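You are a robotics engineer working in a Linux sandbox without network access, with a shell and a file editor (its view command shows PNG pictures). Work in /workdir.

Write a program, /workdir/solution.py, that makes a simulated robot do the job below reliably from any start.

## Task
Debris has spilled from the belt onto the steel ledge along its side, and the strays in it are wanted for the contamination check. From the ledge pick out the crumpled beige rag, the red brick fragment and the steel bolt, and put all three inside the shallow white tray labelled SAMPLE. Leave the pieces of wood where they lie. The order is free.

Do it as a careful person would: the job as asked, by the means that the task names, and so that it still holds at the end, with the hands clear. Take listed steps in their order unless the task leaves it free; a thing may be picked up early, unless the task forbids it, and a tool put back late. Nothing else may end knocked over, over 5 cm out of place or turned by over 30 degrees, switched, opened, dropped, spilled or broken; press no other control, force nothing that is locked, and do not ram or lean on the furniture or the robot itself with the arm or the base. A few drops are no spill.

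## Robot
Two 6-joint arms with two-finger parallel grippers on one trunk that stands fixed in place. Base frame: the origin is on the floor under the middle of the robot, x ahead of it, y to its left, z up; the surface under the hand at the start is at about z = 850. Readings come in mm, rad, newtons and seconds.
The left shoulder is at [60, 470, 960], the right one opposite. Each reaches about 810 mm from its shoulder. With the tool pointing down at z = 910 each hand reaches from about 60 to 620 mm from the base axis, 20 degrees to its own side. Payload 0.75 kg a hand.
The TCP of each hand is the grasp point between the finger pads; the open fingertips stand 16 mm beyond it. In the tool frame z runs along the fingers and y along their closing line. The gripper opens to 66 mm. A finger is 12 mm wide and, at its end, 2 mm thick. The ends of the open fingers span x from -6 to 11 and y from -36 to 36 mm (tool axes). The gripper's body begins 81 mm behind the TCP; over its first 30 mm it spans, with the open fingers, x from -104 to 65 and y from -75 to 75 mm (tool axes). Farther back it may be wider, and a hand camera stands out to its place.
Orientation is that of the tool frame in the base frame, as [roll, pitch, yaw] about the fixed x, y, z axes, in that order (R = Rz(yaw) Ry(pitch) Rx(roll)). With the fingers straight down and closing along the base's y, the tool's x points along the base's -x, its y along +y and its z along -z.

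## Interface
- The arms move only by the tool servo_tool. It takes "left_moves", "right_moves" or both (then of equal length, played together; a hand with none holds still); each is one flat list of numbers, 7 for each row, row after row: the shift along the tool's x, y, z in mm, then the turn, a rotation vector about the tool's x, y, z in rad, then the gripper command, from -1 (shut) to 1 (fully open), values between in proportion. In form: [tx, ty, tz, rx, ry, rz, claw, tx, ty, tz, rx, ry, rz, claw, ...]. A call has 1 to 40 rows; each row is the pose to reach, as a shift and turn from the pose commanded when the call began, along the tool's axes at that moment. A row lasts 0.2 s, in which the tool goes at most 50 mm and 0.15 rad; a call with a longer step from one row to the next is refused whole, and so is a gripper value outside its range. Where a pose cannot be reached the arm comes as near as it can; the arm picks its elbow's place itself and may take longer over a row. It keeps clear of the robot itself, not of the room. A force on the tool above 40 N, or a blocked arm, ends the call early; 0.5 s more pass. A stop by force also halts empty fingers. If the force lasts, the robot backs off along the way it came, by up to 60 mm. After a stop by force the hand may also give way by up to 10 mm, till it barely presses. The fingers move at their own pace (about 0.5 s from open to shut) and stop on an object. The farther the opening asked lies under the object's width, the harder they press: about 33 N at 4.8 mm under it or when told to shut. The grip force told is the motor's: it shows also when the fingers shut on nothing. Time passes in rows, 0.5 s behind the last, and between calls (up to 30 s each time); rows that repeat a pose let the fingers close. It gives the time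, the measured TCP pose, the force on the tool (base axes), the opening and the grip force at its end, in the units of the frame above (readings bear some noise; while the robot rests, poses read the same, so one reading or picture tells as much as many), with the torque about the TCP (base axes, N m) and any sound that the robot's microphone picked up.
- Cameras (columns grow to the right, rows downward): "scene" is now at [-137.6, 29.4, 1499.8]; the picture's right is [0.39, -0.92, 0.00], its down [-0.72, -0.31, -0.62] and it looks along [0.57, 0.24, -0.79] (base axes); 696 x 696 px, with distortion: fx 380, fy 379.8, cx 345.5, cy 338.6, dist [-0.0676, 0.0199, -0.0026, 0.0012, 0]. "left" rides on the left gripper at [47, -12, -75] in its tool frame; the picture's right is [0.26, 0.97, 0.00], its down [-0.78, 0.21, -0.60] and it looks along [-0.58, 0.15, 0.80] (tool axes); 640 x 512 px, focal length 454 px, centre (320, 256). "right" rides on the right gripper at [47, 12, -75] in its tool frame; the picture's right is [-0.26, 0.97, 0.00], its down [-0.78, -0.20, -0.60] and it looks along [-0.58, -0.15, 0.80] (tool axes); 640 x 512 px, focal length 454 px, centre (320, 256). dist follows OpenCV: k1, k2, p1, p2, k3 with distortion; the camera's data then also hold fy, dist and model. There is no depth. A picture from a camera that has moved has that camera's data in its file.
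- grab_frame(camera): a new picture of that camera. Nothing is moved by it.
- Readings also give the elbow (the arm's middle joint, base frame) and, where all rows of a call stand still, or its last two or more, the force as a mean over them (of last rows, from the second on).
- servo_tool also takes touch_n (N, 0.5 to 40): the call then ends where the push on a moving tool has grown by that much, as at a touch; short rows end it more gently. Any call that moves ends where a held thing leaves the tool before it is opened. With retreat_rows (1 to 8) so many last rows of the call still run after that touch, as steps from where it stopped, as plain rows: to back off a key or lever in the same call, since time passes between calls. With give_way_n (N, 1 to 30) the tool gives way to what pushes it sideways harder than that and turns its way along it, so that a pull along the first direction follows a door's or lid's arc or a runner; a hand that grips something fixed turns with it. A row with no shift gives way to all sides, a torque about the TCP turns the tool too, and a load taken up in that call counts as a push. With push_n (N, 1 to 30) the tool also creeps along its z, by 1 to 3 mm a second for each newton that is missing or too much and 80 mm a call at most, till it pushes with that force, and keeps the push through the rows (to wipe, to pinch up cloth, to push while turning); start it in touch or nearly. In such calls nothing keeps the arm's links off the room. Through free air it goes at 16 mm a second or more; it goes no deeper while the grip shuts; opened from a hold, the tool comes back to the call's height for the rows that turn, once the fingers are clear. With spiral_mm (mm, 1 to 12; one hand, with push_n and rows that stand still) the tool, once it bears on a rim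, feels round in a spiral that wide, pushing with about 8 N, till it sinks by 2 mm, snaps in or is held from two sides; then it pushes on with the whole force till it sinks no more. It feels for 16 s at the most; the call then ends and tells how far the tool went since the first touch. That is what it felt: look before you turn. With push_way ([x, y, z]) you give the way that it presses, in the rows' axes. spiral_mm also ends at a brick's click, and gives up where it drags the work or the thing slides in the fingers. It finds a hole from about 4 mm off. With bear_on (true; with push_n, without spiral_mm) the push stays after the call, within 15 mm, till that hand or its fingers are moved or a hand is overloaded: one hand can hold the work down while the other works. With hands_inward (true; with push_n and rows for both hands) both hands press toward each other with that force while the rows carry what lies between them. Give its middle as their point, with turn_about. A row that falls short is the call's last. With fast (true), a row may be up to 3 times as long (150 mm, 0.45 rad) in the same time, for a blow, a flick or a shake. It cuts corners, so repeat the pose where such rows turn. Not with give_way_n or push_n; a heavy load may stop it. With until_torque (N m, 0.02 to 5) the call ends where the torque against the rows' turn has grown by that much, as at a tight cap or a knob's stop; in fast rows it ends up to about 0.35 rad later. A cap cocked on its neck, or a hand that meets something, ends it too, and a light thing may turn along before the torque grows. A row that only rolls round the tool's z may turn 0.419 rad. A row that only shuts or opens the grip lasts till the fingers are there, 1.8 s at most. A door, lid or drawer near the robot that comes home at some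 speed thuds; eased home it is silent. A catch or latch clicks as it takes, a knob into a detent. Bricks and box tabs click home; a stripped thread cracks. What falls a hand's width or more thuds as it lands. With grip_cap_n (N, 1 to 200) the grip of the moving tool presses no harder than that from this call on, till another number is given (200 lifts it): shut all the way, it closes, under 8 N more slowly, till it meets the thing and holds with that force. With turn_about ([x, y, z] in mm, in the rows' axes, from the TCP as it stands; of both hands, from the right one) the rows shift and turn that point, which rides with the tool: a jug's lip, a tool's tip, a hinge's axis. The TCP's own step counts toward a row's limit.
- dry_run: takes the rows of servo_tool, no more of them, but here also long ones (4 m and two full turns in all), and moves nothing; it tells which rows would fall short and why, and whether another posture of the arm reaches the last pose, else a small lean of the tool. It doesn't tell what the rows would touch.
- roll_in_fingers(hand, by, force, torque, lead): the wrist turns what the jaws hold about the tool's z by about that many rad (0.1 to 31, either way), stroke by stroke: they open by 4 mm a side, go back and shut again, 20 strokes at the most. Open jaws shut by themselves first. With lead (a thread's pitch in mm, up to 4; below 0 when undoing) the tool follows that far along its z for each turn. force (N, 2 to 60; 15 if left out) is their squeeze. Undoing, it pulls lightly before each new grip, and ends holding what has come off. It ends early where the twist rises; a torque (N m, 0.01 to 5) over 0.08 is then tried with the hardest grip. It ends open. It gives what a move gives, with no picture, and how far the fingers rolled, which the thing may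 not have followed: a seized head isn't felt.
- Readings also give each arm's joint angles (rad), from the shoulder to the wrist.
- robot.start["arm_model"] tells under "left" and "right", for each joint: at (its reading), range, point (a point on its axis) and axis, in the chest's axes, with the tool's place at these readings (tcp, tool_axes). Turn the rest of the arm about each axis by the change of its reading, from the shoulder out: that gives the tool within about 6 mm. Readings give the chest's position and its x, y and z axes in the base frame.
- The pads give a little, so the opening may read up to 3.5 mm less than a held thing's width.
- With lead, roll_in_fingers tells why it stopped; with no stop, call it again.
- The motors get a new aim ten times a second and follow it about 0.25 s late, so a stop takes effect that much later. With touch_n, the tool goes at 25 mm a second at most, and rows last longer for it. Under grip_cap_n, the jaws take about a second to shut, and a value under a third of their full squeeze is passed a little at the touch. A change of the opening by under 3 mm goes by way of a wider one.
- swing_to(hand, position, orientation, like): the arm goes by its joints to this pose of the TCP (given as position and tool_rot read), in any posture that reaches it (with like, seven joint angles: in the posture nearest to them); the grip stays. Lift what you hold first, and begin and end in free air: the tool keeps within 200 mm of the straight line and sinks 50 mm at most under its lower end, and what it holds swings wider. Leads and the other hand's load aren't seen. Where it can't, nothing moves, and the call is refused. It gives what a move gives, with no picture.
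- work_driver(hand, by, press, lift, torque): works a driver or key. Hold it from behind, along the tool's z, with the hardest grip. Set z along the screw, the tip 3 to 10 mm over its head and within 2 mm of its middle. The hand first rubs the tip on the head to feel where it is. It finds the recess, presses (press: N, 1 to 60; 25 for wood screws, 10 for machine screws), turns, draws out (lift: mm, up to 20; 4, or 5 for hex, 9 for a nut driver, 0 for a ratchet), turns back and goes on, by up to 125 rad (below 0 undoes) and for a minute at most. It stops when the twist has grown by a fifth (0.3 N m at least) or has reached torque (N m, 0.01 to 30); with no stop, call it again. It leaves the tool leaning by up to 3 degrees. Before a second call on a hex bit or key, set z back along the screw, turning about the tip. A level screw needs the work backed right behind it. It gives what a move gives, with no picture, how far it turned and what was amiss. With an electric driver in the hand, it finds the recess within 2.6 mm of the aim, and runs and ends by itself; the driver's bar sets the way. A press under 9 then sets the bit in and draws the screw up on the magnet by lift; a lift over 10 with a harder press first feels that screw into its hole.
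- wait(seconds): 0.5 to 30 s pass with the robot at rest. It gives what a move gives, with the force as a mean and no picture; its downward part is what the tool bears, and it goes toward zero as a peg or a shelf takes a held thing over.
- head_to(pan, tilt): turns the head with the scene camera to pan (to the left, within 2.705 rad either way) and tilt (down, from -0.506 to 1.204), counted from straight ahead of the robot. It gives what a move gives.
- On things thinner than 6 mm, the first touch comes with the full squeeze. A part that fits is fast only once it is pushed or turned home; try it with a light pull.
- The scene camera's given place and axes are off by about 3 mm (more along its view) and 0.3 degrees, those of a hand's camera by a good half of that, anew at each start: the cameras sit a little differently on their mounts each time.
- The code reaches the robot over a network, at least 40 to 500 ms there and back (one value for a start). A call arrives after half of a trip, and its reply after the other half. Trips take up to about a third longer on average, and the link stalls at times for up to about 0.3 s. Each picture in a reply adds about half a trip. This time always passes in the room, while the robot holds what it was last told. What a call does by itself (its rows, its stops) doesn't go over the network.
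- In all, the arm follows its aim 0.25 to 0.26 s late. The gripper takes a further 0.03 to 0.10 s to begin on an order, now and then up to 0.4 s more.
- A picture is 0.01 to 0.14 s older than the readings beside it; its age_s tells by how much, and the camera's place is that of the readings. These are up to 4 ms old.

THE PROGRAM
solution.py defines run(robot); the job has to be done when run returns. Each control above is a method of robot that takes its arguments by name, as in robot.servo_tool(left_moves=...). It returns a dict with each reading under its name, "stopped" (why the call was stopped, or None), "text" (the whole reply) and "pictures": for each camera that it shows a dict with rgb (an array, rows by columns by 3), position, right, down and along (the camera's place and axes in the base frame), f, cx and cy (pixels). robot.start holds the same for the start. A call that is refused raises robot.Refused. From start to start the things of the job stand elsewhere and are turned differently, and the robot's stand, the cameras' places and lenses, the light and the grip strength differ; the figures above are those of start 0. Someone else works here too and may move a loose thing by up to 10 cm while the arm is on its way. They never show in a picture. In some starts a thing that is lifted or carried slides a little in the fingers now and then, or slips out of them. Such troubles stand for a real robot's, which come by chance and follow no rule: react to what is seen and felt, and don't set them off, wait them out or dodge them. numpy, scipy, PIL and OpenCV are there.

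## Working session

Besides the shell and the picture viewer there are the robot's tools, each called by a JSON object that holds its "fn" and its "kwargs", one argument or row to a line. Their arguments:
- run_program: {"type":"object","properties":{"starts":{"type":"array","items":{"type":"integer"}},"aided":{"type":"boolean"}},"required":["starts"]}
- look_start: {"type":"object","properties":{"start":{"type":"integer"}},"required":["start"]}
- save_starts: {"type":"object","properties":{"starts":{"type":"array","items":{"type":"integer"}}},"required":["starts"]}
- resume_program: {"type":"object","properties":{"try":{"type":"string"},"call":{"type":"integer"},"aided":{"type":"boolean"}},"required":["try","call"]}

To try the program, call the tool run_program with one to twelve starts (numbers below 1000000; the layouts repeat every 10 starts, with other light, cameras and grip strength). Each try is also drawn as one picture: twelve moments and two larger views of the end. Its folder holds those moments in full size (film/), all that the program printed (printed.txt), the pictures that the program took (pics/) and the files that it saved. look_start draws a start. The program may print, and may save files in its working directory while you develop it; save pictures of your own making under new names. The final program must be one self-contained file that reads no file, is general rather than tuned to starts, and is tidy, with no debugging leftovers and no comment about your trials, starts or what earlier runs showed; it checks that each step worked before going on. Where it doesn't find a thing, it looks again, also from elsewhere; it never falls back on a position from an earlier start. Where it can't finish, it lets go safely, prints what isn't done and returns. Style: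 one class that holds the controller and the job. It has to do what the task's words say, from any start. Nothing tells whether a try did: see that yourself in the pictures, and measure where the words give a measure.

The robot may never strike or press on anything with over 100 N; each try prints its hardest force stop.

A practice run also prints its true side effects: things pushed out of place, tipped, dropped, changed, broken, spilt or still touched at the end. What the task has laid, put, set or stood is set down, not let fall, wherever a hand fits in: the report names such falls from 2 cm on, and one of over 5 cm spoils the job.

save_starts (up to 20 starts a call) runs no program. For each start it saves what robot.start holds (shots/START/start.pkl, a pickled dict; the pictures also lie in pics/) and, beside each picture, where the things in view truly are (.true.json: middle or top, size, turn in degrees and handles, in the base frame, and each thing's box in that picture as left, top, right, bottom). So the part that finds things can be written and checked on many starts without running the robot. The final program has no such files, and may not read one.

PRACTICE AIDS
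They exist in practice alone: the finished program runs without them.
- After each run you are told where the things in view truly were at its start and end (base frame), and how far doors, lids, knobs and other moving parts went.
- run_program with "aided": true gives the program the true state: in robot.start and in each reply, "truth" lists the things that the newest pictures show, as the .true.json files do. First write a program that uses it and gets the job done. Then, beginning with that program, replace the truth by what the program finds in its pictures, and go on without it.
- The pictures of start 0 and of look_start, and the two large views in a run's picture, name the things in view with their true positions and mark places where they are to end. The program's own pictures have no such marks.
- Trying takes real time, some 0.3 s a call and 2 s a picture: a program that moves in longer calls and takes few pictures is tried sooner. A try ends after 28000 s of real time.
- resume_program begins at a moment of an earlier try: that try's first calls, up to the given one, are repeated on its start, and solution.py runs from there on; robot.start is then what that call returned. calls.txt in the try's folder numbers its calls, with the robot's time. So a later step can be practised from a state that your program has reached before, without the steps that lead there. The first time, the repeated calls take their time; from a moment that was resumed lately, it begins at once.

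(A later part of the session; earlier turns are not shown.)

View /tmp/a.png

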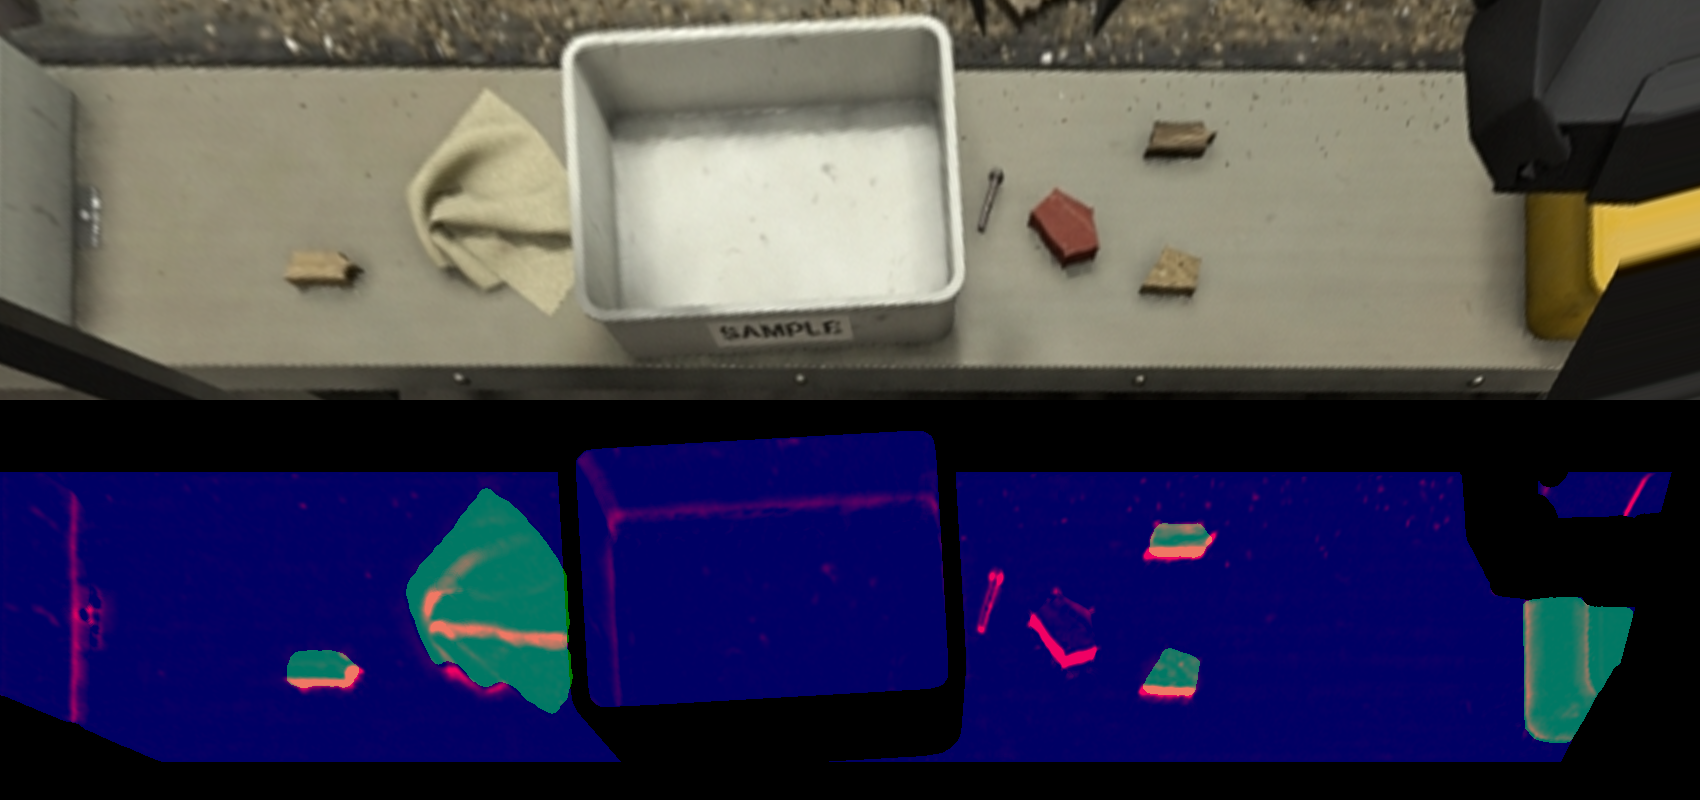

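```bash
cd /workdir; ls; ls dev runs; cat dev/p0_head.py dev/p1_kin.py
```

```text
dev
pics
runs
shots
solution.py
start0
dev:
ba.py
ba_003_start4_left.pkl
ba_003_start4_right.pkl
ba_003_start6_left.pkl
ba_003_start6_right.pkl
common.py
fitm.py
off.py
p0_head.py
p1_kin.py
p2_cam.py
p3_see.py
pnp0.py
sub.py
t2.py
t_cal.py
t_see.py

runs:
002_start0
003_start4
003_start6
004_start0
"""Picks the brick fragment, the bolt and the rag off the ledge and sets them down in the white tray.

Lengths are in mm and angles in rad, in the base frame. A "read" pose is one that the motors tell;
a "true" pose is corrected by the joint offsets, which the program measures with its cameras.
"""
from itertools import combinations, product
from types import SimpleNamespace as Record

import cv2
import numpy as np
from scipy.optimize import least_squares, minimize
from scipy.spatial.transform import Rotation

SIDES = {"right": -1, "left": 1}
JOINTS = [0, 1, 3, 4, 5, 6]  # the third entry of the readings is no joint on these arms
UP = np.array([0.0, 0.0, 1.0])

LEDGE_Z = 850.0
FLOOR_Z = LEDGE_Z + 4  # inside the tray
RIM_Z = LEDGE_Z + 75
CARRY_Z = RIM_Z + 28  # the lowest point of a travelling hand and its load
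TRAY_HALF = np.array([170.5, 125.5])
TRAY_CORNER = 26.0
TRAY_WALL = 13.0  # from the rim's outer edge to the edge of the floor
HEIGHTS = {"brick": 19.0, "bolt": 10.0, "rag": 12.0}
BOLT_HALF = np.array([28.0, 4.5])

FULL_OPENING = 66.0
TIP = 16.0
# Sections of a finger in the tool frame: z, least x, greatest x, thickness.
FINGER = np.array([[16, -6, 8, 3], [8, -7, 11, 6], [0, -9, 13, 9], [-10, -12, 15, 13], [-20, -16, 18, 17],
                   [-30, -19, 20, 22], [-40, -23, 24, 26], [-50, -27, 30, 28], [-60, -29, 30, 28],
                   [-75, -24, 24, 28]], float)
# The undersides of the finger rail and of the two cameras in the tool frame.
BODY = np.array([*product((-33, 0, 33), (-76, -38, 0, 38, 76), [-80]), *product((38, 65), (-24, 24), [-66]),
                 *product((-110, -70), (-24, 24), [-90])], float)

# Pictures are redrawn from above on this map: one cell a millimetre, rows along x, columns along y.
MAP_ORIGIN = np.array([120.0, -750.0])
MAP_SHAPE = (620, 1700)


def turn(axis, angle):
    return Rotation.from_rotvec(np.multiply.outer(angle, axis)).as_matrix()


def apply(axes, vector):
    return (axes @ np.asarray(vector)[..., None])[..., 0]


def length(vector):
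    return np.linalg.norm(vector, axis=-1)


def unit(vector):
    return vector / length(vector)[..., None]


def flat_turn(angle):
    return turn(UP, angle)[..., :2, :2]


def at_height(xy, z):
    xy = np.asarray(xy, float)
    return np.concatenate([xy, np.broadcast_to(z, xy.shape[:-1])[..., None]], -1)


def angle_about(axis, start, end):
    """The turn about the axis that brings the one vector into the other's plane."""
    along = (axis * start).sum(-1) * (axis * end).sum(-1)
    return np.arctan2((np.cross(start, end) * axis).sum(-1), (start * end).sum(-1) - along)


def tool_axes(yaw, lean=(0.0, 0.0)):
    """Axes of a tool that points down, turned by yaw, its tip swung out by the level vector lean."""
    swing = Rotation.from_rotvec(np.cross(at_height(lean, 0.0), UP)).as_matrix()
    return swing @ turn(UP, yaw) @ np.diag([-1.0, 1.0, -1.0])


def hand_points(opening):
    """Points on the two fingers and under the hand's body, in the tool frame."""
    fingers = [[x, side * (opening / 2 + out), z] for side in (-1, 1) for z, least, greatest, thick in FINGER
               for x in (least, greatest) for out in (0, thick)]
    return np.vstack([fingers, BODY])


def disk(size):
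    return cv2.getStructuringElement(cv2.MORPH_ELLIPSE, (size, size))


def morph(mask, operation, size):
    return cv2.morphologyEx(mask.astype(np.uint8), operation, disk(size)) > 0


def blobs(mask):
    count, labels, stats, _ = cv2.connectedComponentsWithStats(mask.astype(np.uint8))
    return [labels == k for k in range(1, count) if stats[k, cv2.CC_STAT_AREA] > 300]


def sample(layer, xy):
    """The values of a map layer at places on the map."""
    cell = np.rint(xy - MAP_ORIGIN).astype(int)
    return layer[cell[..., 0].clip(0, MAP_SHAPE[0] - 1), cell[..., 1].clip(0, MAP_SHAPE[1] - 1)]


def places(mask):
    return np.argwhere(mask) + MAP_ORIGIN


def hull_mask(xy):
    """The map cells within the convex hull of some places."""
    corners = cv2.convexHull(np.rint(xy - MAP_ORIGIN)[:, ::-1].astype(np.int32))
    return cv2.fillConvexPoly(np.zeros(MAP_SHAPE, np.uint8), corners, 1) > 0


def distance_to(mask):
    return cv2.distanceTransform((~mask).astype(np.uint8), cv2.DIST_L2, 5).clip(0, 500)


class Setback(Exception):
    """A step did not work out; the thing is looked for and tried anew."""


class StrayPicker:
    """Drives the arms and the cameras, and does the job with them."""

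    def __init__(self, robot):
        self.robot = robot
        self.state = robot.start
        self.arms = {hand: self.make_arm(hand) for hand in SIDES}
        self.mounts = {camera: np.zeros(6) for camera in ("scene", *SIDES)}
        self.ledge_colour = {}
        self.ledge = None
        self.ledge_x = None
        self.tray = None
        self.clutter = np.zeros(MAP_SHAPE, bool)
        self.things = {}
        self.delivered = {}

    # ---------------------------------------------------------------- kinematics

    def make_arm(self, hand):
        model = self.robot.start["arm_model"][hand]
        chest = np.array(self.state["chest position"])
        at, limits, point, axis = (np.array(model[key])[JOINTS] for key in ("at", "range", "point", "axis"))
        tool = Rotation.from_matrix(np.array(model["tool_axes"]).T).as_matrix()
        return Record(at=at, limits=limits, point=point + chest, axis=unit(axis), tool=tool,
                      tcp=np.array(model["tcp"]) + chest, offsets=np.zeros(6), lag=np.zeros((2, 6)),
                      command=self.read_pose(hand), claw=1.0, load=None)

    def forward(self, hand, joints):
        arm = self.arms[hand]
        axes, shift = np.eye(3), np.zeros(3)
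        for i in range(6):
            step = turn(arm.axis[i], joints[..., i] - arm.at[i])
            shift = shift + apply(axes, arm.point[i] - step @ arm.point[i])
            axes = axes @ step
        return axes @ arm.tcp + shift, axes @ arm.tool

    def inverse(self, hand, position, axes):
        """The joint angles for a pose, with the elbow up and the wrist bent down."""
        arm = self.arms[hand]
        shoulder, elbow, wrist = arm.point[[1, 2, 4]]
        upper, fore, pointing = elbow - shoulder, wrist - elbow, arm.tool[:, 2]
        reach = position - apply(axes, arm.tool.T @ (arm.tcp - wrist)) - shoulder
        swing = angle_about(arm.axis[0], wrist - shoulder, reach)
        reach = apply(turn(arm.axis[0], -swing), reach)
        cosine = (length(reach) ** 2 - upper @ upper - fore @ fore) / (2 * length(upper) * length(fore))
        bend = np.arccos(cosine.clip(-1, 1)) - angle_about(arm.axis[2], upper, fore)
        lift = angle_about(arm.axis[1], upper + turn(arm.axis[2], bend) @ fore, reach)
        carried = turn(arm.axis[0], swing) @ turn(arm.axis[1], lift) @ turn(arm.axis[2], bend)
        rest = np.swapaxes(carried, -1, -2) @ axes
        twist = angle_about(arm.axis[3], pointing, rest[..., 2])
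        rest = turn(arm.axis[3], -twist) @ rest
        tilt = angle_about(arm.axis[4], pointing, rest[..., 2])
        roll = angle_about(arm.axis[5], arm.tool[:, 0], (turn(arm.axis[4], -tilt) @ rest)[..., 0])
        joints = arm.at + np.stack([swing, lift, bend, twist, tilt, roll], -1)
        return (joints + np.pi) % (2 * np.pi) - np.pi

    def read_pose(self, hand):
        axes = Rotation.from_euler("xyz", self.state[hand + "_tool_rot"]).as_matrix()
        return np.array(self.state[hand + "_position"]), axes

    def joints(self, hand):
        return self.inverse(hand, *self.read_pose(hand))

    def pose(self, hand):
        return self.forward(hand, self.joints(hand) + self.arms[hand].offsets)

    def joints_for(self, hand, position, axes):
        return self.inverse(hand, position, axes) - self.arms[hand].offsets

    def reaches(self, hand, position, axes):
        """Whether true poses can be taken with room to the joints' ends and the elbow still bent."""
        joints, limits = self.joints_for(hand, position, axes), self.arms[hand].limits
        within = ((joints > limits[:, 0] + 0.12) & (joints < limits[:, 1] - 0.12)).all(-1)
        return within & (joints[..., 2] > 0.62) & (joints[..., 4] > 0.3) & (abs(joints[..., 3]) < 1.2)

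    # ---------------------------------------------------------------- motion

    def opening(self, hand):
        return self.state[hand + "_opening"]

    def play(self, hand, positions, axes, **options):
        """Sends read poses as rows; returns why the call was stopped, if it was."""
        arm = self.arms[hand]
        origin, frame = arm.command
        rows = np.column_stack([(positions - origin) @ frame, Rotation.from_matrix(frame.T @ axes).as_rotvec(),
                                np.full(len(positions), arm.claw)])
        self.state = self.robot.servo_tool(**{hand + "_moves": rows.ravel().tolist()}, **options)
        arm.command = positions[-1], axes[-1]
        return self.state["stopped"]

    def move(self, hand, position, axes, pace=35.0):
        """Goes along a line to a true pose. Each joint is aimed beyond its goal by the lag of its friction."""
        arm = self.arms[hand]
        before, start = self.joints(hand), self.inverse(hand, *arm.command)
        goal = self.joints_for(hand, position, axes)
        rising = goal > before
        aim = np.where(abs(goal - before) > 0.0015, goal + np.where(rising, *arm.lag), start)
        (origin, frame), (end, end_frame) = arm.command, self.forward(hand, aim)
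        count = int(max(length(end - origin) / pace, abs(aim - start).max() / 0.07) * 1.2) + 3
        share = np.interp(np.arange(1, count + 1), [0, 1, count - 2, count - 1, count],
                          [0, 0.5, count - 2.5, count - 2.1, count - 2])[:, None] / (count - 2)
        path = self.inverse(hand, origin + share * (end - origin), frame + share[..., None] * (end_frame - frame))
        path[:, 5] = start[5] + share[:, 0] * (aim[5] - start[5])
        positions, frames = self.forward(hand, path)
        for first in range(0, count, 24):
            stopped = self.play(hand, positions[first:first + 24], frames[first:first + 24])
            if stopped:
                arm.command = self.read_pose(hand)
                raise Setback(stopped)
        after = self.joints(hand)
        moved = np.flatnonzero((after - before) * np.where(rising, 1, -1) > 0.002)
        arm.lag[np.where(rising, 0, 1)[moved], moved] = (aim - after)[moved].clip(-0.05, 0.05)

    def settle(self, hand, position, axes, within=1.3):
        """Moves to a true pose and corrects by the readings till the tool stands over it."""
        for _ in range(5):
            self.move(hand, position, axes)
            miss = self.pose(hand)[0] - position
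            if length(miss[:2]) < within and abs(miss[2]) < 3 * within:
                return

    def lower(self, hand, z, force=4.0):
        """Sinks till something bears the tool at about the true height z; returns how far above z it stopped."""
        arm = self.arms[hand]
        for _ in range(5):
            origin, frame = arm.command
            height = self.pose(hand)[0][2]
            depth = max(height - z, 0) + 18
            steps = np.linspace(0, depth, int(depth / 4) + 2)[1:40]
            if self.play(hand, origin - np.outer(steps, UP), np.tile(frame, (len(steps), 1, 1)), touch_n=force):
                arm.command = at_height(origin[:2], self.read_pose(hand)[0][2]), frame
            left = self.pose(hand)[0][2] - z
            if left < 3.5 or (height - z - left < 0.7 and force > 6):
                break
            force += 2
        return left

    def grip(self, hand, opening):
        """Sets the fingers' opening; at 0 they shut with their full squeeze."""
        arm = self.arms[hand]
        arm.claw = float(np.clip(2 * opening / FULL_OPENING - 1, -1, 1))
        self.play(hand, np.tile(arm.command[0], (2, 1)), np.tile(arm.command[1], (2, 1, 1)))

    def lowest(self, hand, axes):
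        """How far the hand or its load hangs below the TCP."""
        arm = self.arms[hand]
        points = hand_points(self.opening(hand))
        if arm.load is not None:
            points = np.vstack([points, arm.load.points])
        return -(axes[..., 2, :] @ points.T).min(-1)

    def rise(self, hand):
        """Goes straight up till the hand and its load are clear of the tray's rim."""
        position, axes = self.pose(hand)
        z = CARRY_Z + self.lowest(hand, axes)
        if position[2] < z - 8:
            self.move(hand, at_height(position[:2], z), axes, pace=20.0)

    def park(self, hand):
        """Takes the hand out of the head camera's way; there its commanded pose is set anew."""
        arm = self.arms[hand]
        position, axes = arm.point[1] + [230, 0, 150], tool_axes(0.0)
        if length(self.read_pose(hand)[0] - position) < 25:
            return
        self.rise(hand)
        self.move(hand, *self.forward(hand, self.inverse(hand, position, axes) + arm.offsets))
        self.state = self.robot.swing_to(hand=hand, position=position.tolist(), orientation=[np.pi, 0.0, np.pi],
                                         like=self.state[hand + "_joint angles"])
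        arm.command = position, axes
```

```bash
cd /workdir; cat dev/p2_cam.py dev/p3_see.py
```

```text
    # ---------------------------------------------------------------- cameras

    def shoot(self, camera):
        picture = self.robot.grab_frame(camera=camera)["pictures"][camera]
        return self.make_view(camera, picture)

    def make_view(self, camera, picture):
        """A picture with its camera's data and the mask of what the camera's own fingers leave free."""
        axes = np.column_stack([picture[key] for key in ("right", "down", "along")])
        view = Record(camera=camera, rgb=picture["rgb"], free=np.ones(picture["rgb"].shape[:2], np.uint8),
                      given=(np.array(picture["position"]), Rotation.from_matrix(axes).as_matrix()),
                      focal=np.array([picture["f"], picture.get("fy", picture["f"])]),
                      centre=np.array([picture["cx"], picture["cy"]]),
                      dist=np.array(picture.get("dist", np.zeros(5)), float))
        if camera in SIDES:
            view.joints = self.joints(camera)
            view.position, view.axes = view.given
            tcp, frame = self.read_pose(camera)
            for finger in np.split(hand_points(self.opening(camera))[:-len(BODY)], 2):
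                pixels, ahead = self.project(view, tcp + finger @ frame.T)
                cv2.fillConvexPoly(view.free, cv2.convexHull(pixels[ahead].astype(np.int32)), 0)
            dark = cv2.cvtColor(view.rgb, cv2.COLOR_RGB2GRAY) < 75
            finger = morph(view.free == 0, cv2.MORPH_DILATE, 31) & morph(dark, cv2.MORPH_OPEN, 9)
            finger |= morph(view.free == 0, cv2.MORPH_ERODE, 31)
            view.free = (~morph(finger, cv2.MORPH_DILATE, 13)).astype(np.uint8)
        self.locate(view)
        return view

    def locate(self, view):
        """Gives a view its camera's true place and axes."""
        position, axes = view.given
        if view.camera in SIDES:
            both = view.joints + [np.zeros(6), self.arms[view.camera].offsets]
            (read, true), (read_axes, true_axes) = self.forward(view.camera, both)
            change = true_axes @ read_axes.T
            position, axes = true + change @ (position - read), change @ axes
        mount = self.mounts[view.camera]
        view.position = position + axes @ mount[:3]
        view.axes = axes @ Rotation.from_rotvec(mount[3:]).as_matrix()

    @staticmethod
    def project(view, points):
        """The pixels of points, and whether they lie ahead of the camera."""
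        seen = (points - view.position) @ view.axes
        x, y = (seen[..., k] / np.maximum(seen[..., 2], 1e-3) for k in (0, 1))
        k1, k2, p1, p2, k3 = view.dist
        r2 = np.minimum(x * x + y * y, 4)
        gain = 1 + r2 * (k1 + r2 * (k2 + r2 * k3))
        bent = [x * gain + 2 * p1 * x * y + p2 * (r2 + 2 * x * x), y * gain + p1 * (r2 + 2 * y * y) + 2 * p2 * x * y]
        return np.stack(bent, -1) * view.focal + view.centre, seen[..., 2] > 5

    def from_above(self, view, z):
        """The picture drawn on the map as if all lay at the height z, and the cells that it shows."""
        cells = np.stack(np.indices(MAP_SHAPE), -1) + MAP_ORIGIN
        pixels, ahead = self.project(view, at_height(cells, z))
        pixels = pixels.clip(-10, 2000).astype(np.float32)
        rgb = cv2.remap(view.rgb, pixels, None, cv2.INTER_CUBIC, borderMode=cv2.BORDER_REPLICATE)
        return rgb, (cv2.remap(view.free, pixels, None, cv2.INTER_NEAREST) > 0) & ahead

    @staticmethod
    def cast(view, xy, z):
        """Where places at the height z appear on the ledge, as seen from the camera."""
        foot, eye = view.position[:2], view.position[2]
        return foot + (xy - foot) * (eye - LEDGE_Z) / max(eye - z, 10)

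    def raised(self, view, layer, z):
        """A layer drawn for the ledge's height, redrawn for the height z."""
        origin, step = self.cast(view, MAP_ORIGIN + [[0, 0], [1, 1]], z) - MAP_ORIGIN
        scale = step[0] - origin[0]
        warp = np.array([[scale, 0, origin[1]], [0, scale, origin[0]]])
        return cv2.warpAffine(layer.astype(np.float32), warp, MAP_SHAPE[::-1], flags=cv2.WARP_INVERSE_MAP + 1)

    def footprint(self, view, mask, height):
        """The ground plan of upright things of a height, from their outline in a view."""
        return mask & (self.raised(view, mask, LEDGE_Z + height) > 0.5)

    def look_ahead(self, y=None):
        """A picture from the head, turned to a place along the ledge."""
        if y is not None:
            self.state = self.robot.head_to(pan=float(np.arctan2(y, 560)), tilt=0.86)
        return self.shoot("scene")

    # ---------------------------------------------------------------- calibration

    def calibrate(self, scene):
        """Measures the joints' offsets and the cameras' seats from pictures of the debris on the belt."""
        views = [scene]
        for hand, side in SIDES.items():
            for ahead, inward, above, yaw in ((330, 40, 130, 0.45), (260, 220, 130, -0.3), (370, 250, 40, 0.0),
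                                              (310, 390, 40, 0.3), (240, 410, 100, -0.35), (340, 120, 40, -0.5)):
                position = self.arms[hand].point[1] + [ahead, -side * inward, above]
                self.move(hand, position, tool_axes(-side * yaw))
                views.append(self.shoot(hand))
            self.park(hand)
        self.adjust(views, *self.match(views))
        return views

    @staticmethod
    def features(view):
        """Key points of a view as directions in its camera's frame, with their descriptors."""
        zoom = 2 if view.camera == "scene" else 1
        grey, free = (cv2.resize(image, None, fx=zoom, fy=zoom, interpolation=cv2.INTER_CUBIC)
                      for image in (cv2.cvtColor(view.rgb, cv2.COLOR_RGB2GRAY), view.free))
        points, descriptors = cv2.SIFT_create(2000 * zoom ** 2).detectAndCompute(grey, morph(free, cv2.MORPH_ERODE, 9)
                                                                                 .astype(np.uint8))
        if len(points) < 10:
            return np.zeros((0, 3)), None
        pixels = (np.array([point.pt for point in points]) + 0.25) / zoom
        flat = cv2.undistortPoints((pixels - view.centre) / view.focal, np.eye(3), view.dist)[:, 0]
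        return unit(at_height(flat, 1.0)), descriptors

    def match(self, views):
        """Features seen in two views: for each the two views' numbers and the two directions."""
        found = [self.features(view) for view in views]
        numbers, directions = [], []
        for pair in combinations(range(len(views)), 2):
            (rays_a, codes_a), (rays_b, codes_b) = (found[k] for k in pair)
            if codes_a is None or codes_b is None:
                continue
            good = sorted((best.distance / other.distance, best.trainIdx, best.queryIdx)
                          for best, other in cv2.BFMatcher().knnMatch(codes_b, codes_a, k=2)
                          if best.distance < 0.72 * other.distance)
            rays = np.array([[rays_a[a], rays_b[b]] for _, a, b in good]).reshape(-1, 2, 3)
            spots = []
            for end, k in enumerate(pair):
                way = rays[:, end] @ views[k].axes.T
                spots.append(views[k].position + way * (LEDGE_Z - views[k].position[2]) / np.minimum(way[:, 2:], -0.01))
            near = (length(spots[0] - spots[1]) < 160) & (spots[0][:, 0] < 1000)
            if near.sum() >= 8:
                directions += list(rays[near][:70])
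                numbers += [pair] * len(rays[near][:70])
        return np.array(numbers, int).reshape(-1, 2), np.array(directions).reshape(-1, 2, 3)

    def adjust(self, views, numbers, directions):
        """Finds the offsets and seats with which the two rays of each feature meet."""
        spread = np.concatenate([np.radians([1.5, 0.3, 0.4, 3.5, 3.0, 4.0] * 2), [3, 3, 4], np.radians([0.3] * 3),
                                 *[[1.7, 1.7, 2.0], np.radians([0.17] * 3)] * 2])
        noise = np.array([0.0012 if view.camera == "scene" else 0.0008 for view in views])[numbers]

        def misses(guess, tolerance):
            parts = (guess * spread).reshape(5, 6)
            for hand, offsets in zip(SIDES, parts):
                self.arms[hand].offsets = offsets
            self.mounts = dict(zip(self.mounts, parts[2:]))
            for view in views:
                self.locate(view)
            eyes = np.array([view.position for view in views])[numbers]
            rays = apply(np.array([view.axes for view in views])[numbers], directions)
            normal = np.cross(rays[:, 0], rays[:, 1])
            ranges = (eyes[..., 2] - LEDGE_Z) / np.maximum(-rays[..., 2], 0.2)
            gap = ((eyes[:, 1] - eyes[:, 0]) * unit(normal)).sum(-1) / length(ranges * noise)
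            depth = (np.cross(eyes[:, 1] - eyes[:, 0], rays[:, 1]) * normal).sum(-1) / length(normal) ** 2
            height = eyes[:, 0, 2] + depth * rays[:, 0, 2] - LEDGE_Z - 1
            height *= length(normal) / (length(ranges * noise) + length(normal))
            softened = [np.sign(miss) * tolerance * np.sqrt(np.log1p((miss / tolerance) ** 2)) for miss in (gap, height)]
            return np.concatenate([0.5 * softened[0], 0.1 * softened[1], guess])

        guess = np.zeros(len(spread))
        for tolerance in (30, 6, 1):
            guess = least_squares(misses, guess, args=(tolerance,), max_nfev=15).x
        return misses(guess, 1)

    # ---------------------------------------------------------------- finding things

    def find_ledge(self, views):
        """The ledge is the bright band between the two darkest steps across it; its colour is each camera's grey."""
        rgb, shown = self.from_above(views[0], LEDGE_Z)
        profile = np.log(np.median(rgb.mean(-1)[:, shown[100:450].all(0)], axis=1) + 8)
        step = profile[10:] - profile[:-10]
        far = 250 + np.argmin(step[250:480]) + 5
        level = np.median(profile[far - 150:far - 10])
        near = np.flatnonzero(profile[:far - 150] < level - 0.2).max(initial=0)
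        self.ledge_x = MAP_ORIGIN[0] + np.array([near + 3, far - 2])
        self.ledge = np.zeros(MAP_SHAPE, bool)
        self.ledge[near + 3:far - 2] = True
        colours = {}
        for view in views:
            rgb, shown = self.from_above(view, LEDGE_Z)
            colours.setdefault(view.camera, []).append(rgb[shown & self.ledge & ~self.tray_mask(view)])
        for camera, cells in colours.items():
            logs = np.log(np.vstack(cells)[::7] + 8.0)
            self.ledge_colour[camera] = np.median(logs - logs[:, 1:2], axis=0) + np.median(logs[:, 1])

    @staticmethod
    def tray_outline(inset, tray=(0.0, 0.0, 0.0)):
        """Evenly spaced places that lie by inset within the rim's outer edge."""
        straight, radius = TRAY_HALF - TRAY_CORNER, TRAY_CORNER - inset
        arc = np.linspace(0, np.pi / 2, 6)[1:-1]
        quarter = np.vstack([[[straight[0] + radius, y] for y in np.arange(3, straight[1], 6)],
                             straight + radius * np.column_stack([np.cos(arc), np.sin(arc)]),
                             [[x, straight[1] + radius] for x in np.arange(3, straight[0], 6)]])
        outline = np.vstack([quarter * signs for signs in product((-1, 1), repeat=2)])
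        return outline @ flat_turn(tray[2]).T + tray[:2]

    def outside_tray(self, xy):
        """How far places lie outside the rim's outer edge; below zero inside it."""
        beyond = abs((xy - self.tray[:2]) @ flat_turn(self.tray[2])) - (TRAY_HALF - TRAY_CORNER)
        return length(np.maximum(beyond, 0)) + np.minimum(beyond.max(-1), 0) - TRAY_CORNER

    def tray_mask(self, view):
        """The cells of a view that the tray covers."""
        outline = self.tray_outline(-4, self.tray)
        return hull_mask(np.vstack([outline, self.cast(view, outline, RIM_Z)]))

    def find_tray(self, view):
        """Fits the rim, a white ring that is brighter than what lies beside it; tells whether it was there."""
        rgb, shown = self.from_above(view, RIM_Z)
        white = np.log(cv2.GaussianBlur(rgb.min(-1).astype(np.float32), (0, 0), 1.2) + 8)
        white[~shown] = np.nan
        rings = np.array([self.tray_outline(inset) for inset in (-5, 4, 13)])

        def fit(trays):
            xy = apply(flat_turn(trays[..., 2])[..., None, None, :, :], rings) + trays[..., None, None, :2]
            outer, rim, inner = np.moveaxis(sample(white, xy), -2, 0)
            gain = (rim - outer).clip(-0.1, 0.3) + (rim - inner).clip(-0.1, 0.3)
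            return np.nan_to_num(np.where(rim - np.maximum(outer, inner) > -0.05, gain, 0)).mean(-1)

        coarse = cv2.resize(np.nan_to_num(white, nan=4.0), None, fx=0.25, fy=0.25, interpolation=cv2.INTER_AREA)
        ridge = cv2.morphologyEx(coarse, cv2.MORPH_TOPHAT, disk(5)).clip(0, 0.25)
        seeds = []
        for yaw in np.radians(np.arange(0, 180, 2)):
            kernel = np.zeros((105, 105), np.float32)
            kernel[tuple(np.rint(self.tray_outline(4, (0, 0, yaw)) / 4 + 52).astype(int).T)] = 1
            votes = cv2.filter2D(ridge, -1, kernel / kernel.sum(), borderType=cv2.BORDER_CONSTANT)[:100]
            seeds.append([*(np.array(np.unravel_index(votes.argmax(), votes.shape)) * 4 + 1.5 + MAP_ORIGIN), yaw])
        tray = np.array(seeds)[fit(np.array(seeds)).argmax()]
        for step in (2.0, 1.0, 0.5):
            trays = tray + np.array(list(product(range(-2, 3), repeat=3))) * [step, step, step / 200]
            tray = trays[fit(trays).argmax()]
        self.fit_ = fit(tray)
        if fit(tray) < 0.16:
            return False
        self.tray = tray
        return True

    def read_view(self, view):
        """Adds to a view its map layers: where it shows ledge or tray floor, and its colours against the ledge's."""
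        rgb, shown = self.from_above(view, LEDGE_Z)
        logs = np.log(cv2.GaussianBlur(rgb.astype(np.float32), (0, 0), 0.8) + 8) - self.ledge_colour[view.camera]
        red, green, blue = np.moveaxis(logs.astype(np.float32), -1, 0)
        shown &= ~morph(morph(logs.max(-1) < -0.85, cv2.MORPH_OPEN, 17), cv2.MORPH_DILATE, 9)
        opening = self.cast(view, self.tray_outline(12, self.tray), RIM_Z)
        view.in_tray = shown & hull_mask(opening)
        view.on_ledge = shown & self.ledge & ~self.tray_mask(view)
        view.usable = view.on_ledge | view.in_tray
        view.shown = shown
        view.red = red - green + 0.5 * (blue - green) > 0.3
        view.brown = red - blue
        view.beige = cv2.GaussianBlur(1.33 * green - 0.18 * red - blue, (0, 0), 2)
        cloth = ((view.beige > 0.053) | (view.brown > 0.11)) & shown & (self.ledge | self.tray_mask(view)) & ~view.red
        view.tinted = morph(morph(cloth, cv2.MORPH_OPEN, 13), cv2.MORPH_CLOSE, 13)
        view.dark = cv2.morphologyEx(np.where(view.usable, green, -3), cv2.MORPH_BLACKHAT, disk(23)) * view.usable
        coloured = morph(view.on_ledge & (view.brown > 0.17) & ~morph(view.red, cv2.MORPH_DILATE, 7), cv2.MORPH_OPEN, 7)
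        fresh = morph(view.on_ledge, cv2.MORPH_ERODE, 9)
        self.clutter[fresh] = self.footprint(view, coloured, 10)[fresh]
        return view

    def make_thing(self, name, mask, **more):
        cells = places(mask)
        centre = cells.mean(0)
        return Record(name=name, mask=mask, cells=cells, centre=centre, in_tray=self.outside_tray(centre) < 0, **more)

    def find_brick(self, view):
        """The brick is the red patch of its size on the ledge or in the tray."""
        red = morph(morph(view.red & view.shown, cv2.MORPH_CLOSE, 7), cv2.MORPH_OPEN, 5)
        found = [blob for blob in blobs(red) if (blob & view.usable).sum() > 0.4 * blob.sum() and blob.sum() < 6000]
        if not found:
            return None
        blob = max(found, key=np.sum)
        plan = self.footprint(view, blob, HEIGHTS["brick"] - 2)
        whole = not (morph(blob, cv2.MORPH_DILATE, 5) & ~view.shown).any()
        return self.make_thing("brick", plan if plan.sum() > 200 else blob, whole=whole)

    def find_bolt(self, view):
        """The bolt is the dark, colourless bar of its length with nothing alongside it."""
        z = LEDGE_Z + HEIGHTS["bolt"] / 2
        tinted = (view.tinted | view.red) & view.usable
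        dark = self.raised(view, np.where(tinted, -0.3, view.dark.clip(0, 0.6)), z)
        dark = cv2.GaussianBlur(dark, (0, 0), 1.2)
        foreign = self.raised(view, np.where(tinted, 0.6, view.dark.clip(0, 0.6)), z)
        centres = places(dark[::2, ::2] > 0.18) * 2 - MAP_ORIGIN
        if not len(centres):
            return None
        core = np.array([[[x, 0] for x in np.linspace(first, first + 9, 4)] for first in (-23, -11, 2, 14)])
        flanks = np.array([[[x, y] for x in np.linspace(-20, 20, 9)] for y in (-13, 13)])
        ends = np.array([[[x * sign, 0] for x in (35, 38, 41)] for sign in (-1, 1)])
        best = (-1, None, None)
        for yaw in np.radians(np.arange(0, 180, 4)):
            on, beside, beyond = (sample(layer, centres[:, None, None] + shape @ flat_turn(yaw).T).mean(-1)
                                  for layer, shape in ((dark, core), (foreign, flanks), (dark, ends)))
            score = (on.min(-1) + on.mean(-1)) / 2 - beside.mean(-1) - 0.7 * beyond.clip(0).max(-1)
            best = max(best, (score.max(), tuple(centres[score.argmax()]), yaw))
        score, centre, yaw = best
        self.bolt_ = score
        if score < 0.2:
            return None
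        box = np.array(list(product((-1, 1), repeat=2)))
        for _ in range(3):
            cells = places(hull_mask(centre + box * [34, 8] @ flat_turn(yaw).T) & (dark > 0.15))
            axis = np.linalg.eigh(np.cov(cells.T))[1][:, 1]
            along = (cells - cells.mean(0)) @ axis
            centre, yaw = cells.mean(0) + axis * np.percentile(along, [2, 98]).mean(), np.arctan2(axis[1], axis[0])
        return self.make_thing("bolt", hull_mask(centre + box * BOLT_HALF @ flat_turn(yaw).T), yaw=yaw, whole=True)

    def find_rag(self, view):
        """The rag is the large patch that is a little yellower than the ledge."""
        found = [blob for blob in blobs(view.tinted) if blob.sum() > 4000 and 0.062 < np.median(view.beige[blob]) < 0.2]
        if not found:
            return None
        return self.make_thing("rag", self.raised(view, max(found, key=np.sum), LEDGE_Z + HEIGHTS["rag"]) > 0.5)

    def find(self, name, view):
        thing = {"brick": self.find_brick, "bolt": self.find_bolt, "rag": self.find_rag}[name](view)
        if thing is not None:
            self.things[name] = thing
        return thing
```

```bash
cd /workdir; cat dev/off.py dev/common.py dev/sub.py dev/t_see.py dev/t_cal.py; cat solution.py; nproc; free -g
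```

```text
from common import *
import types,glob,time
def load():
    m=types.ModuleType('m'); exec(compile(''.join(open(f).read() for f in sorted(glob.glob('/workdir/dev/p[0-9]_*.py'))),'main','exec'),m.__dict__); return m
M=load()
def picker(st): return M.StrayPicker(types.SimpleNamespace(start=st))
import numpy as np, cv2, pickle, json
from scipy.spatial.transform import Rotation as Rot
def project(pic, P):
    P=np.asarray(P,float); d=P-pic['position']
    x=d@pic['right']; y=d@pic['down']; z=d@pic['along']
    x=x/z; y=y/z
    if 'dist' in pic:
        k1,k2,p1,p2,k3=pic['dist']; r2=x*x+y*y; g=1+r2*(k1+r2*(k2+r2*k3))
        x,y=x*g+2*p1*x*y+p2*(r2+2*x*x), y*g+p1*(r2+2*y*y)+2*p2*x*y
    return np.stack([pic['f']*x+pic['cx'], pic.get('fy',pic['f'])*y+pic['cy']],-1)
def top(pic,z=850,x=(150,600),y=(-500,800),s=1.0):
    xs=np.arange(x[1],x[0],-s); ys=np.arange(y[1],y[0],-s)
    X,Y=np.meshgrid(xs,ys,indexing='ij')
    uv=project(pic,np.stack([X,Y,np.full_like(X,z,dtype=float)],-1)).astype(np.float32)
    return cv2.remap(pic['rgb'],uv[...,0],uv[...,1],cv2.INTER_CUBIC)
def start(i): return pickle.load(open(f'/workdir/shots/{i}/start.pkl','rb'))
def truth(i,c='scene'): return json.load(open(f'/workdir/shots/{i}/pics/000_{c}.true.json'))['things']
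def save(n,rgb): cv2.imwrite(n,np.ascontiguousarray(rgb[...,::-1]))
def sub(f,a,b):
    s=open(f).read(); assert s.count(a)==1,(f,s.count(a),a); open(f,'w').write(s.replace(a,b))
from off import *
import sys
E=[]
for i in range(int(sys.argv[1]),int(sys.argv[2])):
    st=start(i); c=picker(st); T={t['name']:t for k in ('left','right','scene') for t in truth(i,k)}
    if i==0:
        rng=np.random.default_rng(0); q=c.arms['left'].at+rng.uniform(-.5,.5,(100,6))*[1,1,1,1,.5,4]
        print('ik',abs(c.inverse('left',*c.forward('left',q))-q).max(0).round(4), (c.joints('left')-np.array(st['left_joint angles'])[M.JOINTS]).round(4))
    t0=time.time()
    v=c.make_view('scene',st['pictures']['scene']); ok=c.find_tray(v); t1=time.time()
    c.find_ledge([v]); c.read_view(v)
    out=f"{i} ledge {c.ledge_x} tray {c.fit_:.2f} {(c.tray[:2]-T['sample tray']['centre'][:2]).round()} {(np.degrees(c.tray[2])-T['sample tray']['yaw']+90)%180-90:.1f}"
    for n,k in (('brick','brick fragment'),('bolt','steel bolt'),('rag','rag')):
        th=c.find(n,v)
        out+=f" | {n} "+('NONE' if th is None else f"{(th.centre-T[k]['centre'][:2]).round()} {len(th.cells)}")
        if n=='bolt': out+=f" {c.bolt_:.2f}"+(f" {(np.degrees(th.yaw)-T[k]['yaw']+90)%180-90:.0f}" if th else '')
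    print(out,f'{t1-t0:.1f} {time.time()-t1:.1f}')
from off import *
import sys
for run,no in (('003_start6',6),('003_start4',4)):
  L,Mo=pickle.load(open(f'../runs/{run}/log.pkl','rb'))
  for sel in ([0,1,2,3,4,5],[6,7,8,10,11,12],[2,13,14,15,16,17]):
    c=picker(start(no)); views=[]
    T={t['name']:t for k in ('left','right','scene') for t in truth(no,k)}
    for tag,cam,x,st,cmd in L:
        if cam=='scene' or tag in sel:
            c.state=st; views.append(c.make_view(cam,x['pictures'][cam]))
    t0=time.time(); n,d=c.match(views); t1=time.time(); r=c.adjust(views,n,d); t2=time.time()
    print(run,len(n),'scene',(n[:,0]==0).sum(),'gap',np.median(abs(r[:len(n)])).round(2),f'{t1-t0:.1f} {t2-t1:.1f}','R',np.degrees(c.arms['right'].offsets).round(1),'L',np.degrees(c.arms['left'].offsets).round(1),'mounts',c.mounts['right'][:3].round(1),c.mounts['left'][:3].round(1))
    c.find_tray(views[0]); c.find_ledge(views); c.read_view(views[0])
    out=f"   ledge {c.ledge_x} tray {(c.tray[:2]-T['sample tray']['centre'][:2]).round(1)}"
    for v in views[:7]:
      c.read_view(v)
      for nm,k in (('brick','brick fragment'),('bolt','steel bolt')):
        th=c.find(nm,v)
        if th: out+=f" | {v.camera[0]} {nm} {(th.centre-T[k]['centre'][:2]).round(1)}"+(f' {c.bolt_:.2f}' if nm=='bolt' else '')
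    print(out)
import numpy as np, pickle
from scipy.spatial.transform import Rotation as Rot
LOG=[]
def down(yaw,lean=0,way=0):
    return (Rot.from_rotvec(lean*np.array([np.sin(way),-np.cos(way),0]))*Rot.from_euler('xyz',[np.pi,0,np.pi+yaw])).as_matrix()
class C:
    def __init__(s,r):
        s.r=r; s.st=r.start; s.g={'left':1,'right':1}; s.cmd={h:s.pose(h) for h in s.g}
    def pose(s,h):
        return np.array(s.st[h+'_position']),Rot.from_euler('xyz',s.st[h+'_tool_rot']).as_matrix()
    def go(s,h,p,R,step=30,**kw):
        p=np.array(p,float)
        p0,R0=s.cmd[h]; t=R0.T@(p-p0); w=Rot.from_matrix(R0.T@R).as_rotvec()
        n=int(max(1,np.ceil(np.linalg.norm(t)/step),np.ceil(np.linalg.norm(w)/0.12)))
        rows=[]
        for i in range(1,n+1): rows+=list(t*i/n)+list(w*i/n)+[s.g[h]]
        s.st=s.r.servo_tool(**{h+'_moves':[float(v) for v in rows]},**kw)
        s.cmd[h]=(p,R)
        p1,R1=s.pose(h)
        print('go',h,np.round(p),'err',np.round(p1-p,1),np.round(np.degrees(Rot.from_matrix(R1@R.T).as_rotvec()),2),'F',s.st[h+'_contact_force'],s.st['stopped'])
    def snap(s,c,tag):
        x=s.r.grab_frame(camera=c); LOG.append((tag,c,x,{k:v for k,v in s.st.items() if k!='pictures'},s.cmd.get(c))); return x

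def run(robot):
    c=C(robot)
    robot.head_to(pan=0.0,tilt=0.8)
    c.go('left',[300,470,1120],down(0))
    cam=np.array([-135,0,1505.]); p=np.array([190,-10,1200.]); los=(p-cam)/np.linalg.norm(p-cam)
    z=np.array([0.05,1,0.]); z-=los*(z@los); z/=np.linalg.norm(z)
    for k,x in enumerate((los,np.cross(z,los))):
        R=np.stack([x,np.cross(z,x),z],1)
        try:
            c.st=robot.swing_to(hand='right',position=p.tolist(),orientation=Rot.from_matrix(R).as_euler('xyz').tolist())
        except robot.Refused as e: print(e)
        c.cmd['right']=(p,R)
        c.snap('scene','g')
    c.g['right']=-1; c.go('right',p,R);c.go('right',p,R); c.snap('right','shut'); print(c.st['right_opening'])
    for g in (-0.5,0,0.5):
        c.g['right']=g; c.go('right',p,R);c.go('right',p,R); c.snap('right','open'); print(g,c.st['right_opening'])
    c.st=robot.swing_to(hand='right',position=[300,-470,1120],orientation=[np.pi,0,np.pi])
    robot.head_to(pan=0.55,tilt=0.85)
    c.snap('scene','r')
    c.go('left',[300,500,1060],down(0)); c.snap('left','r')
    c.go('left',[350,510,930],down(1.57)); c.snap('left','r')
    c.go('left',[350,510,850],down(1.57),step=5,touch_n=5); c.cmd['left']=(c.pose('left')[0],down(1.57))
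    c.g['left']=-1; c.go('left',*c.cmd['left']); print(c.st['left_opening'],c.st['left_gripper_force']); c.snap('left','r')
    c.go('left',[350,510,1000],down(1.57)); c.snap('scene','r')
    c.go('left',[350,510,1130],down(1.57)); c.snap('scene','r'); c.snap('left','r'); print(c.st['left_opening'],c.st['left_gripper_force'])
    c.go('left',[350,220,1130],down(1.57)); c.snap('scene','r')
    c.go('left',[350,220,1000],down(1.57)); c.snap('scene','r')
    c.go('left',[350,220,900],down(1.57)); c.snap('scene','r')
    c.g['left']=1; c.go('left',[350,220,900],down(1.57))
    c.go('left',[350,220,1100],down(1.57)); c.snap('scene','r'); c.snap('left','r')
    pickle.dump((LOG,robot.start['arm_model']),open('log.pkl','wb'))
2
               total        used        free      shared  buff/cache   available
Mem:               3           0           3           0           0           3
Swap:              0           0           0
```

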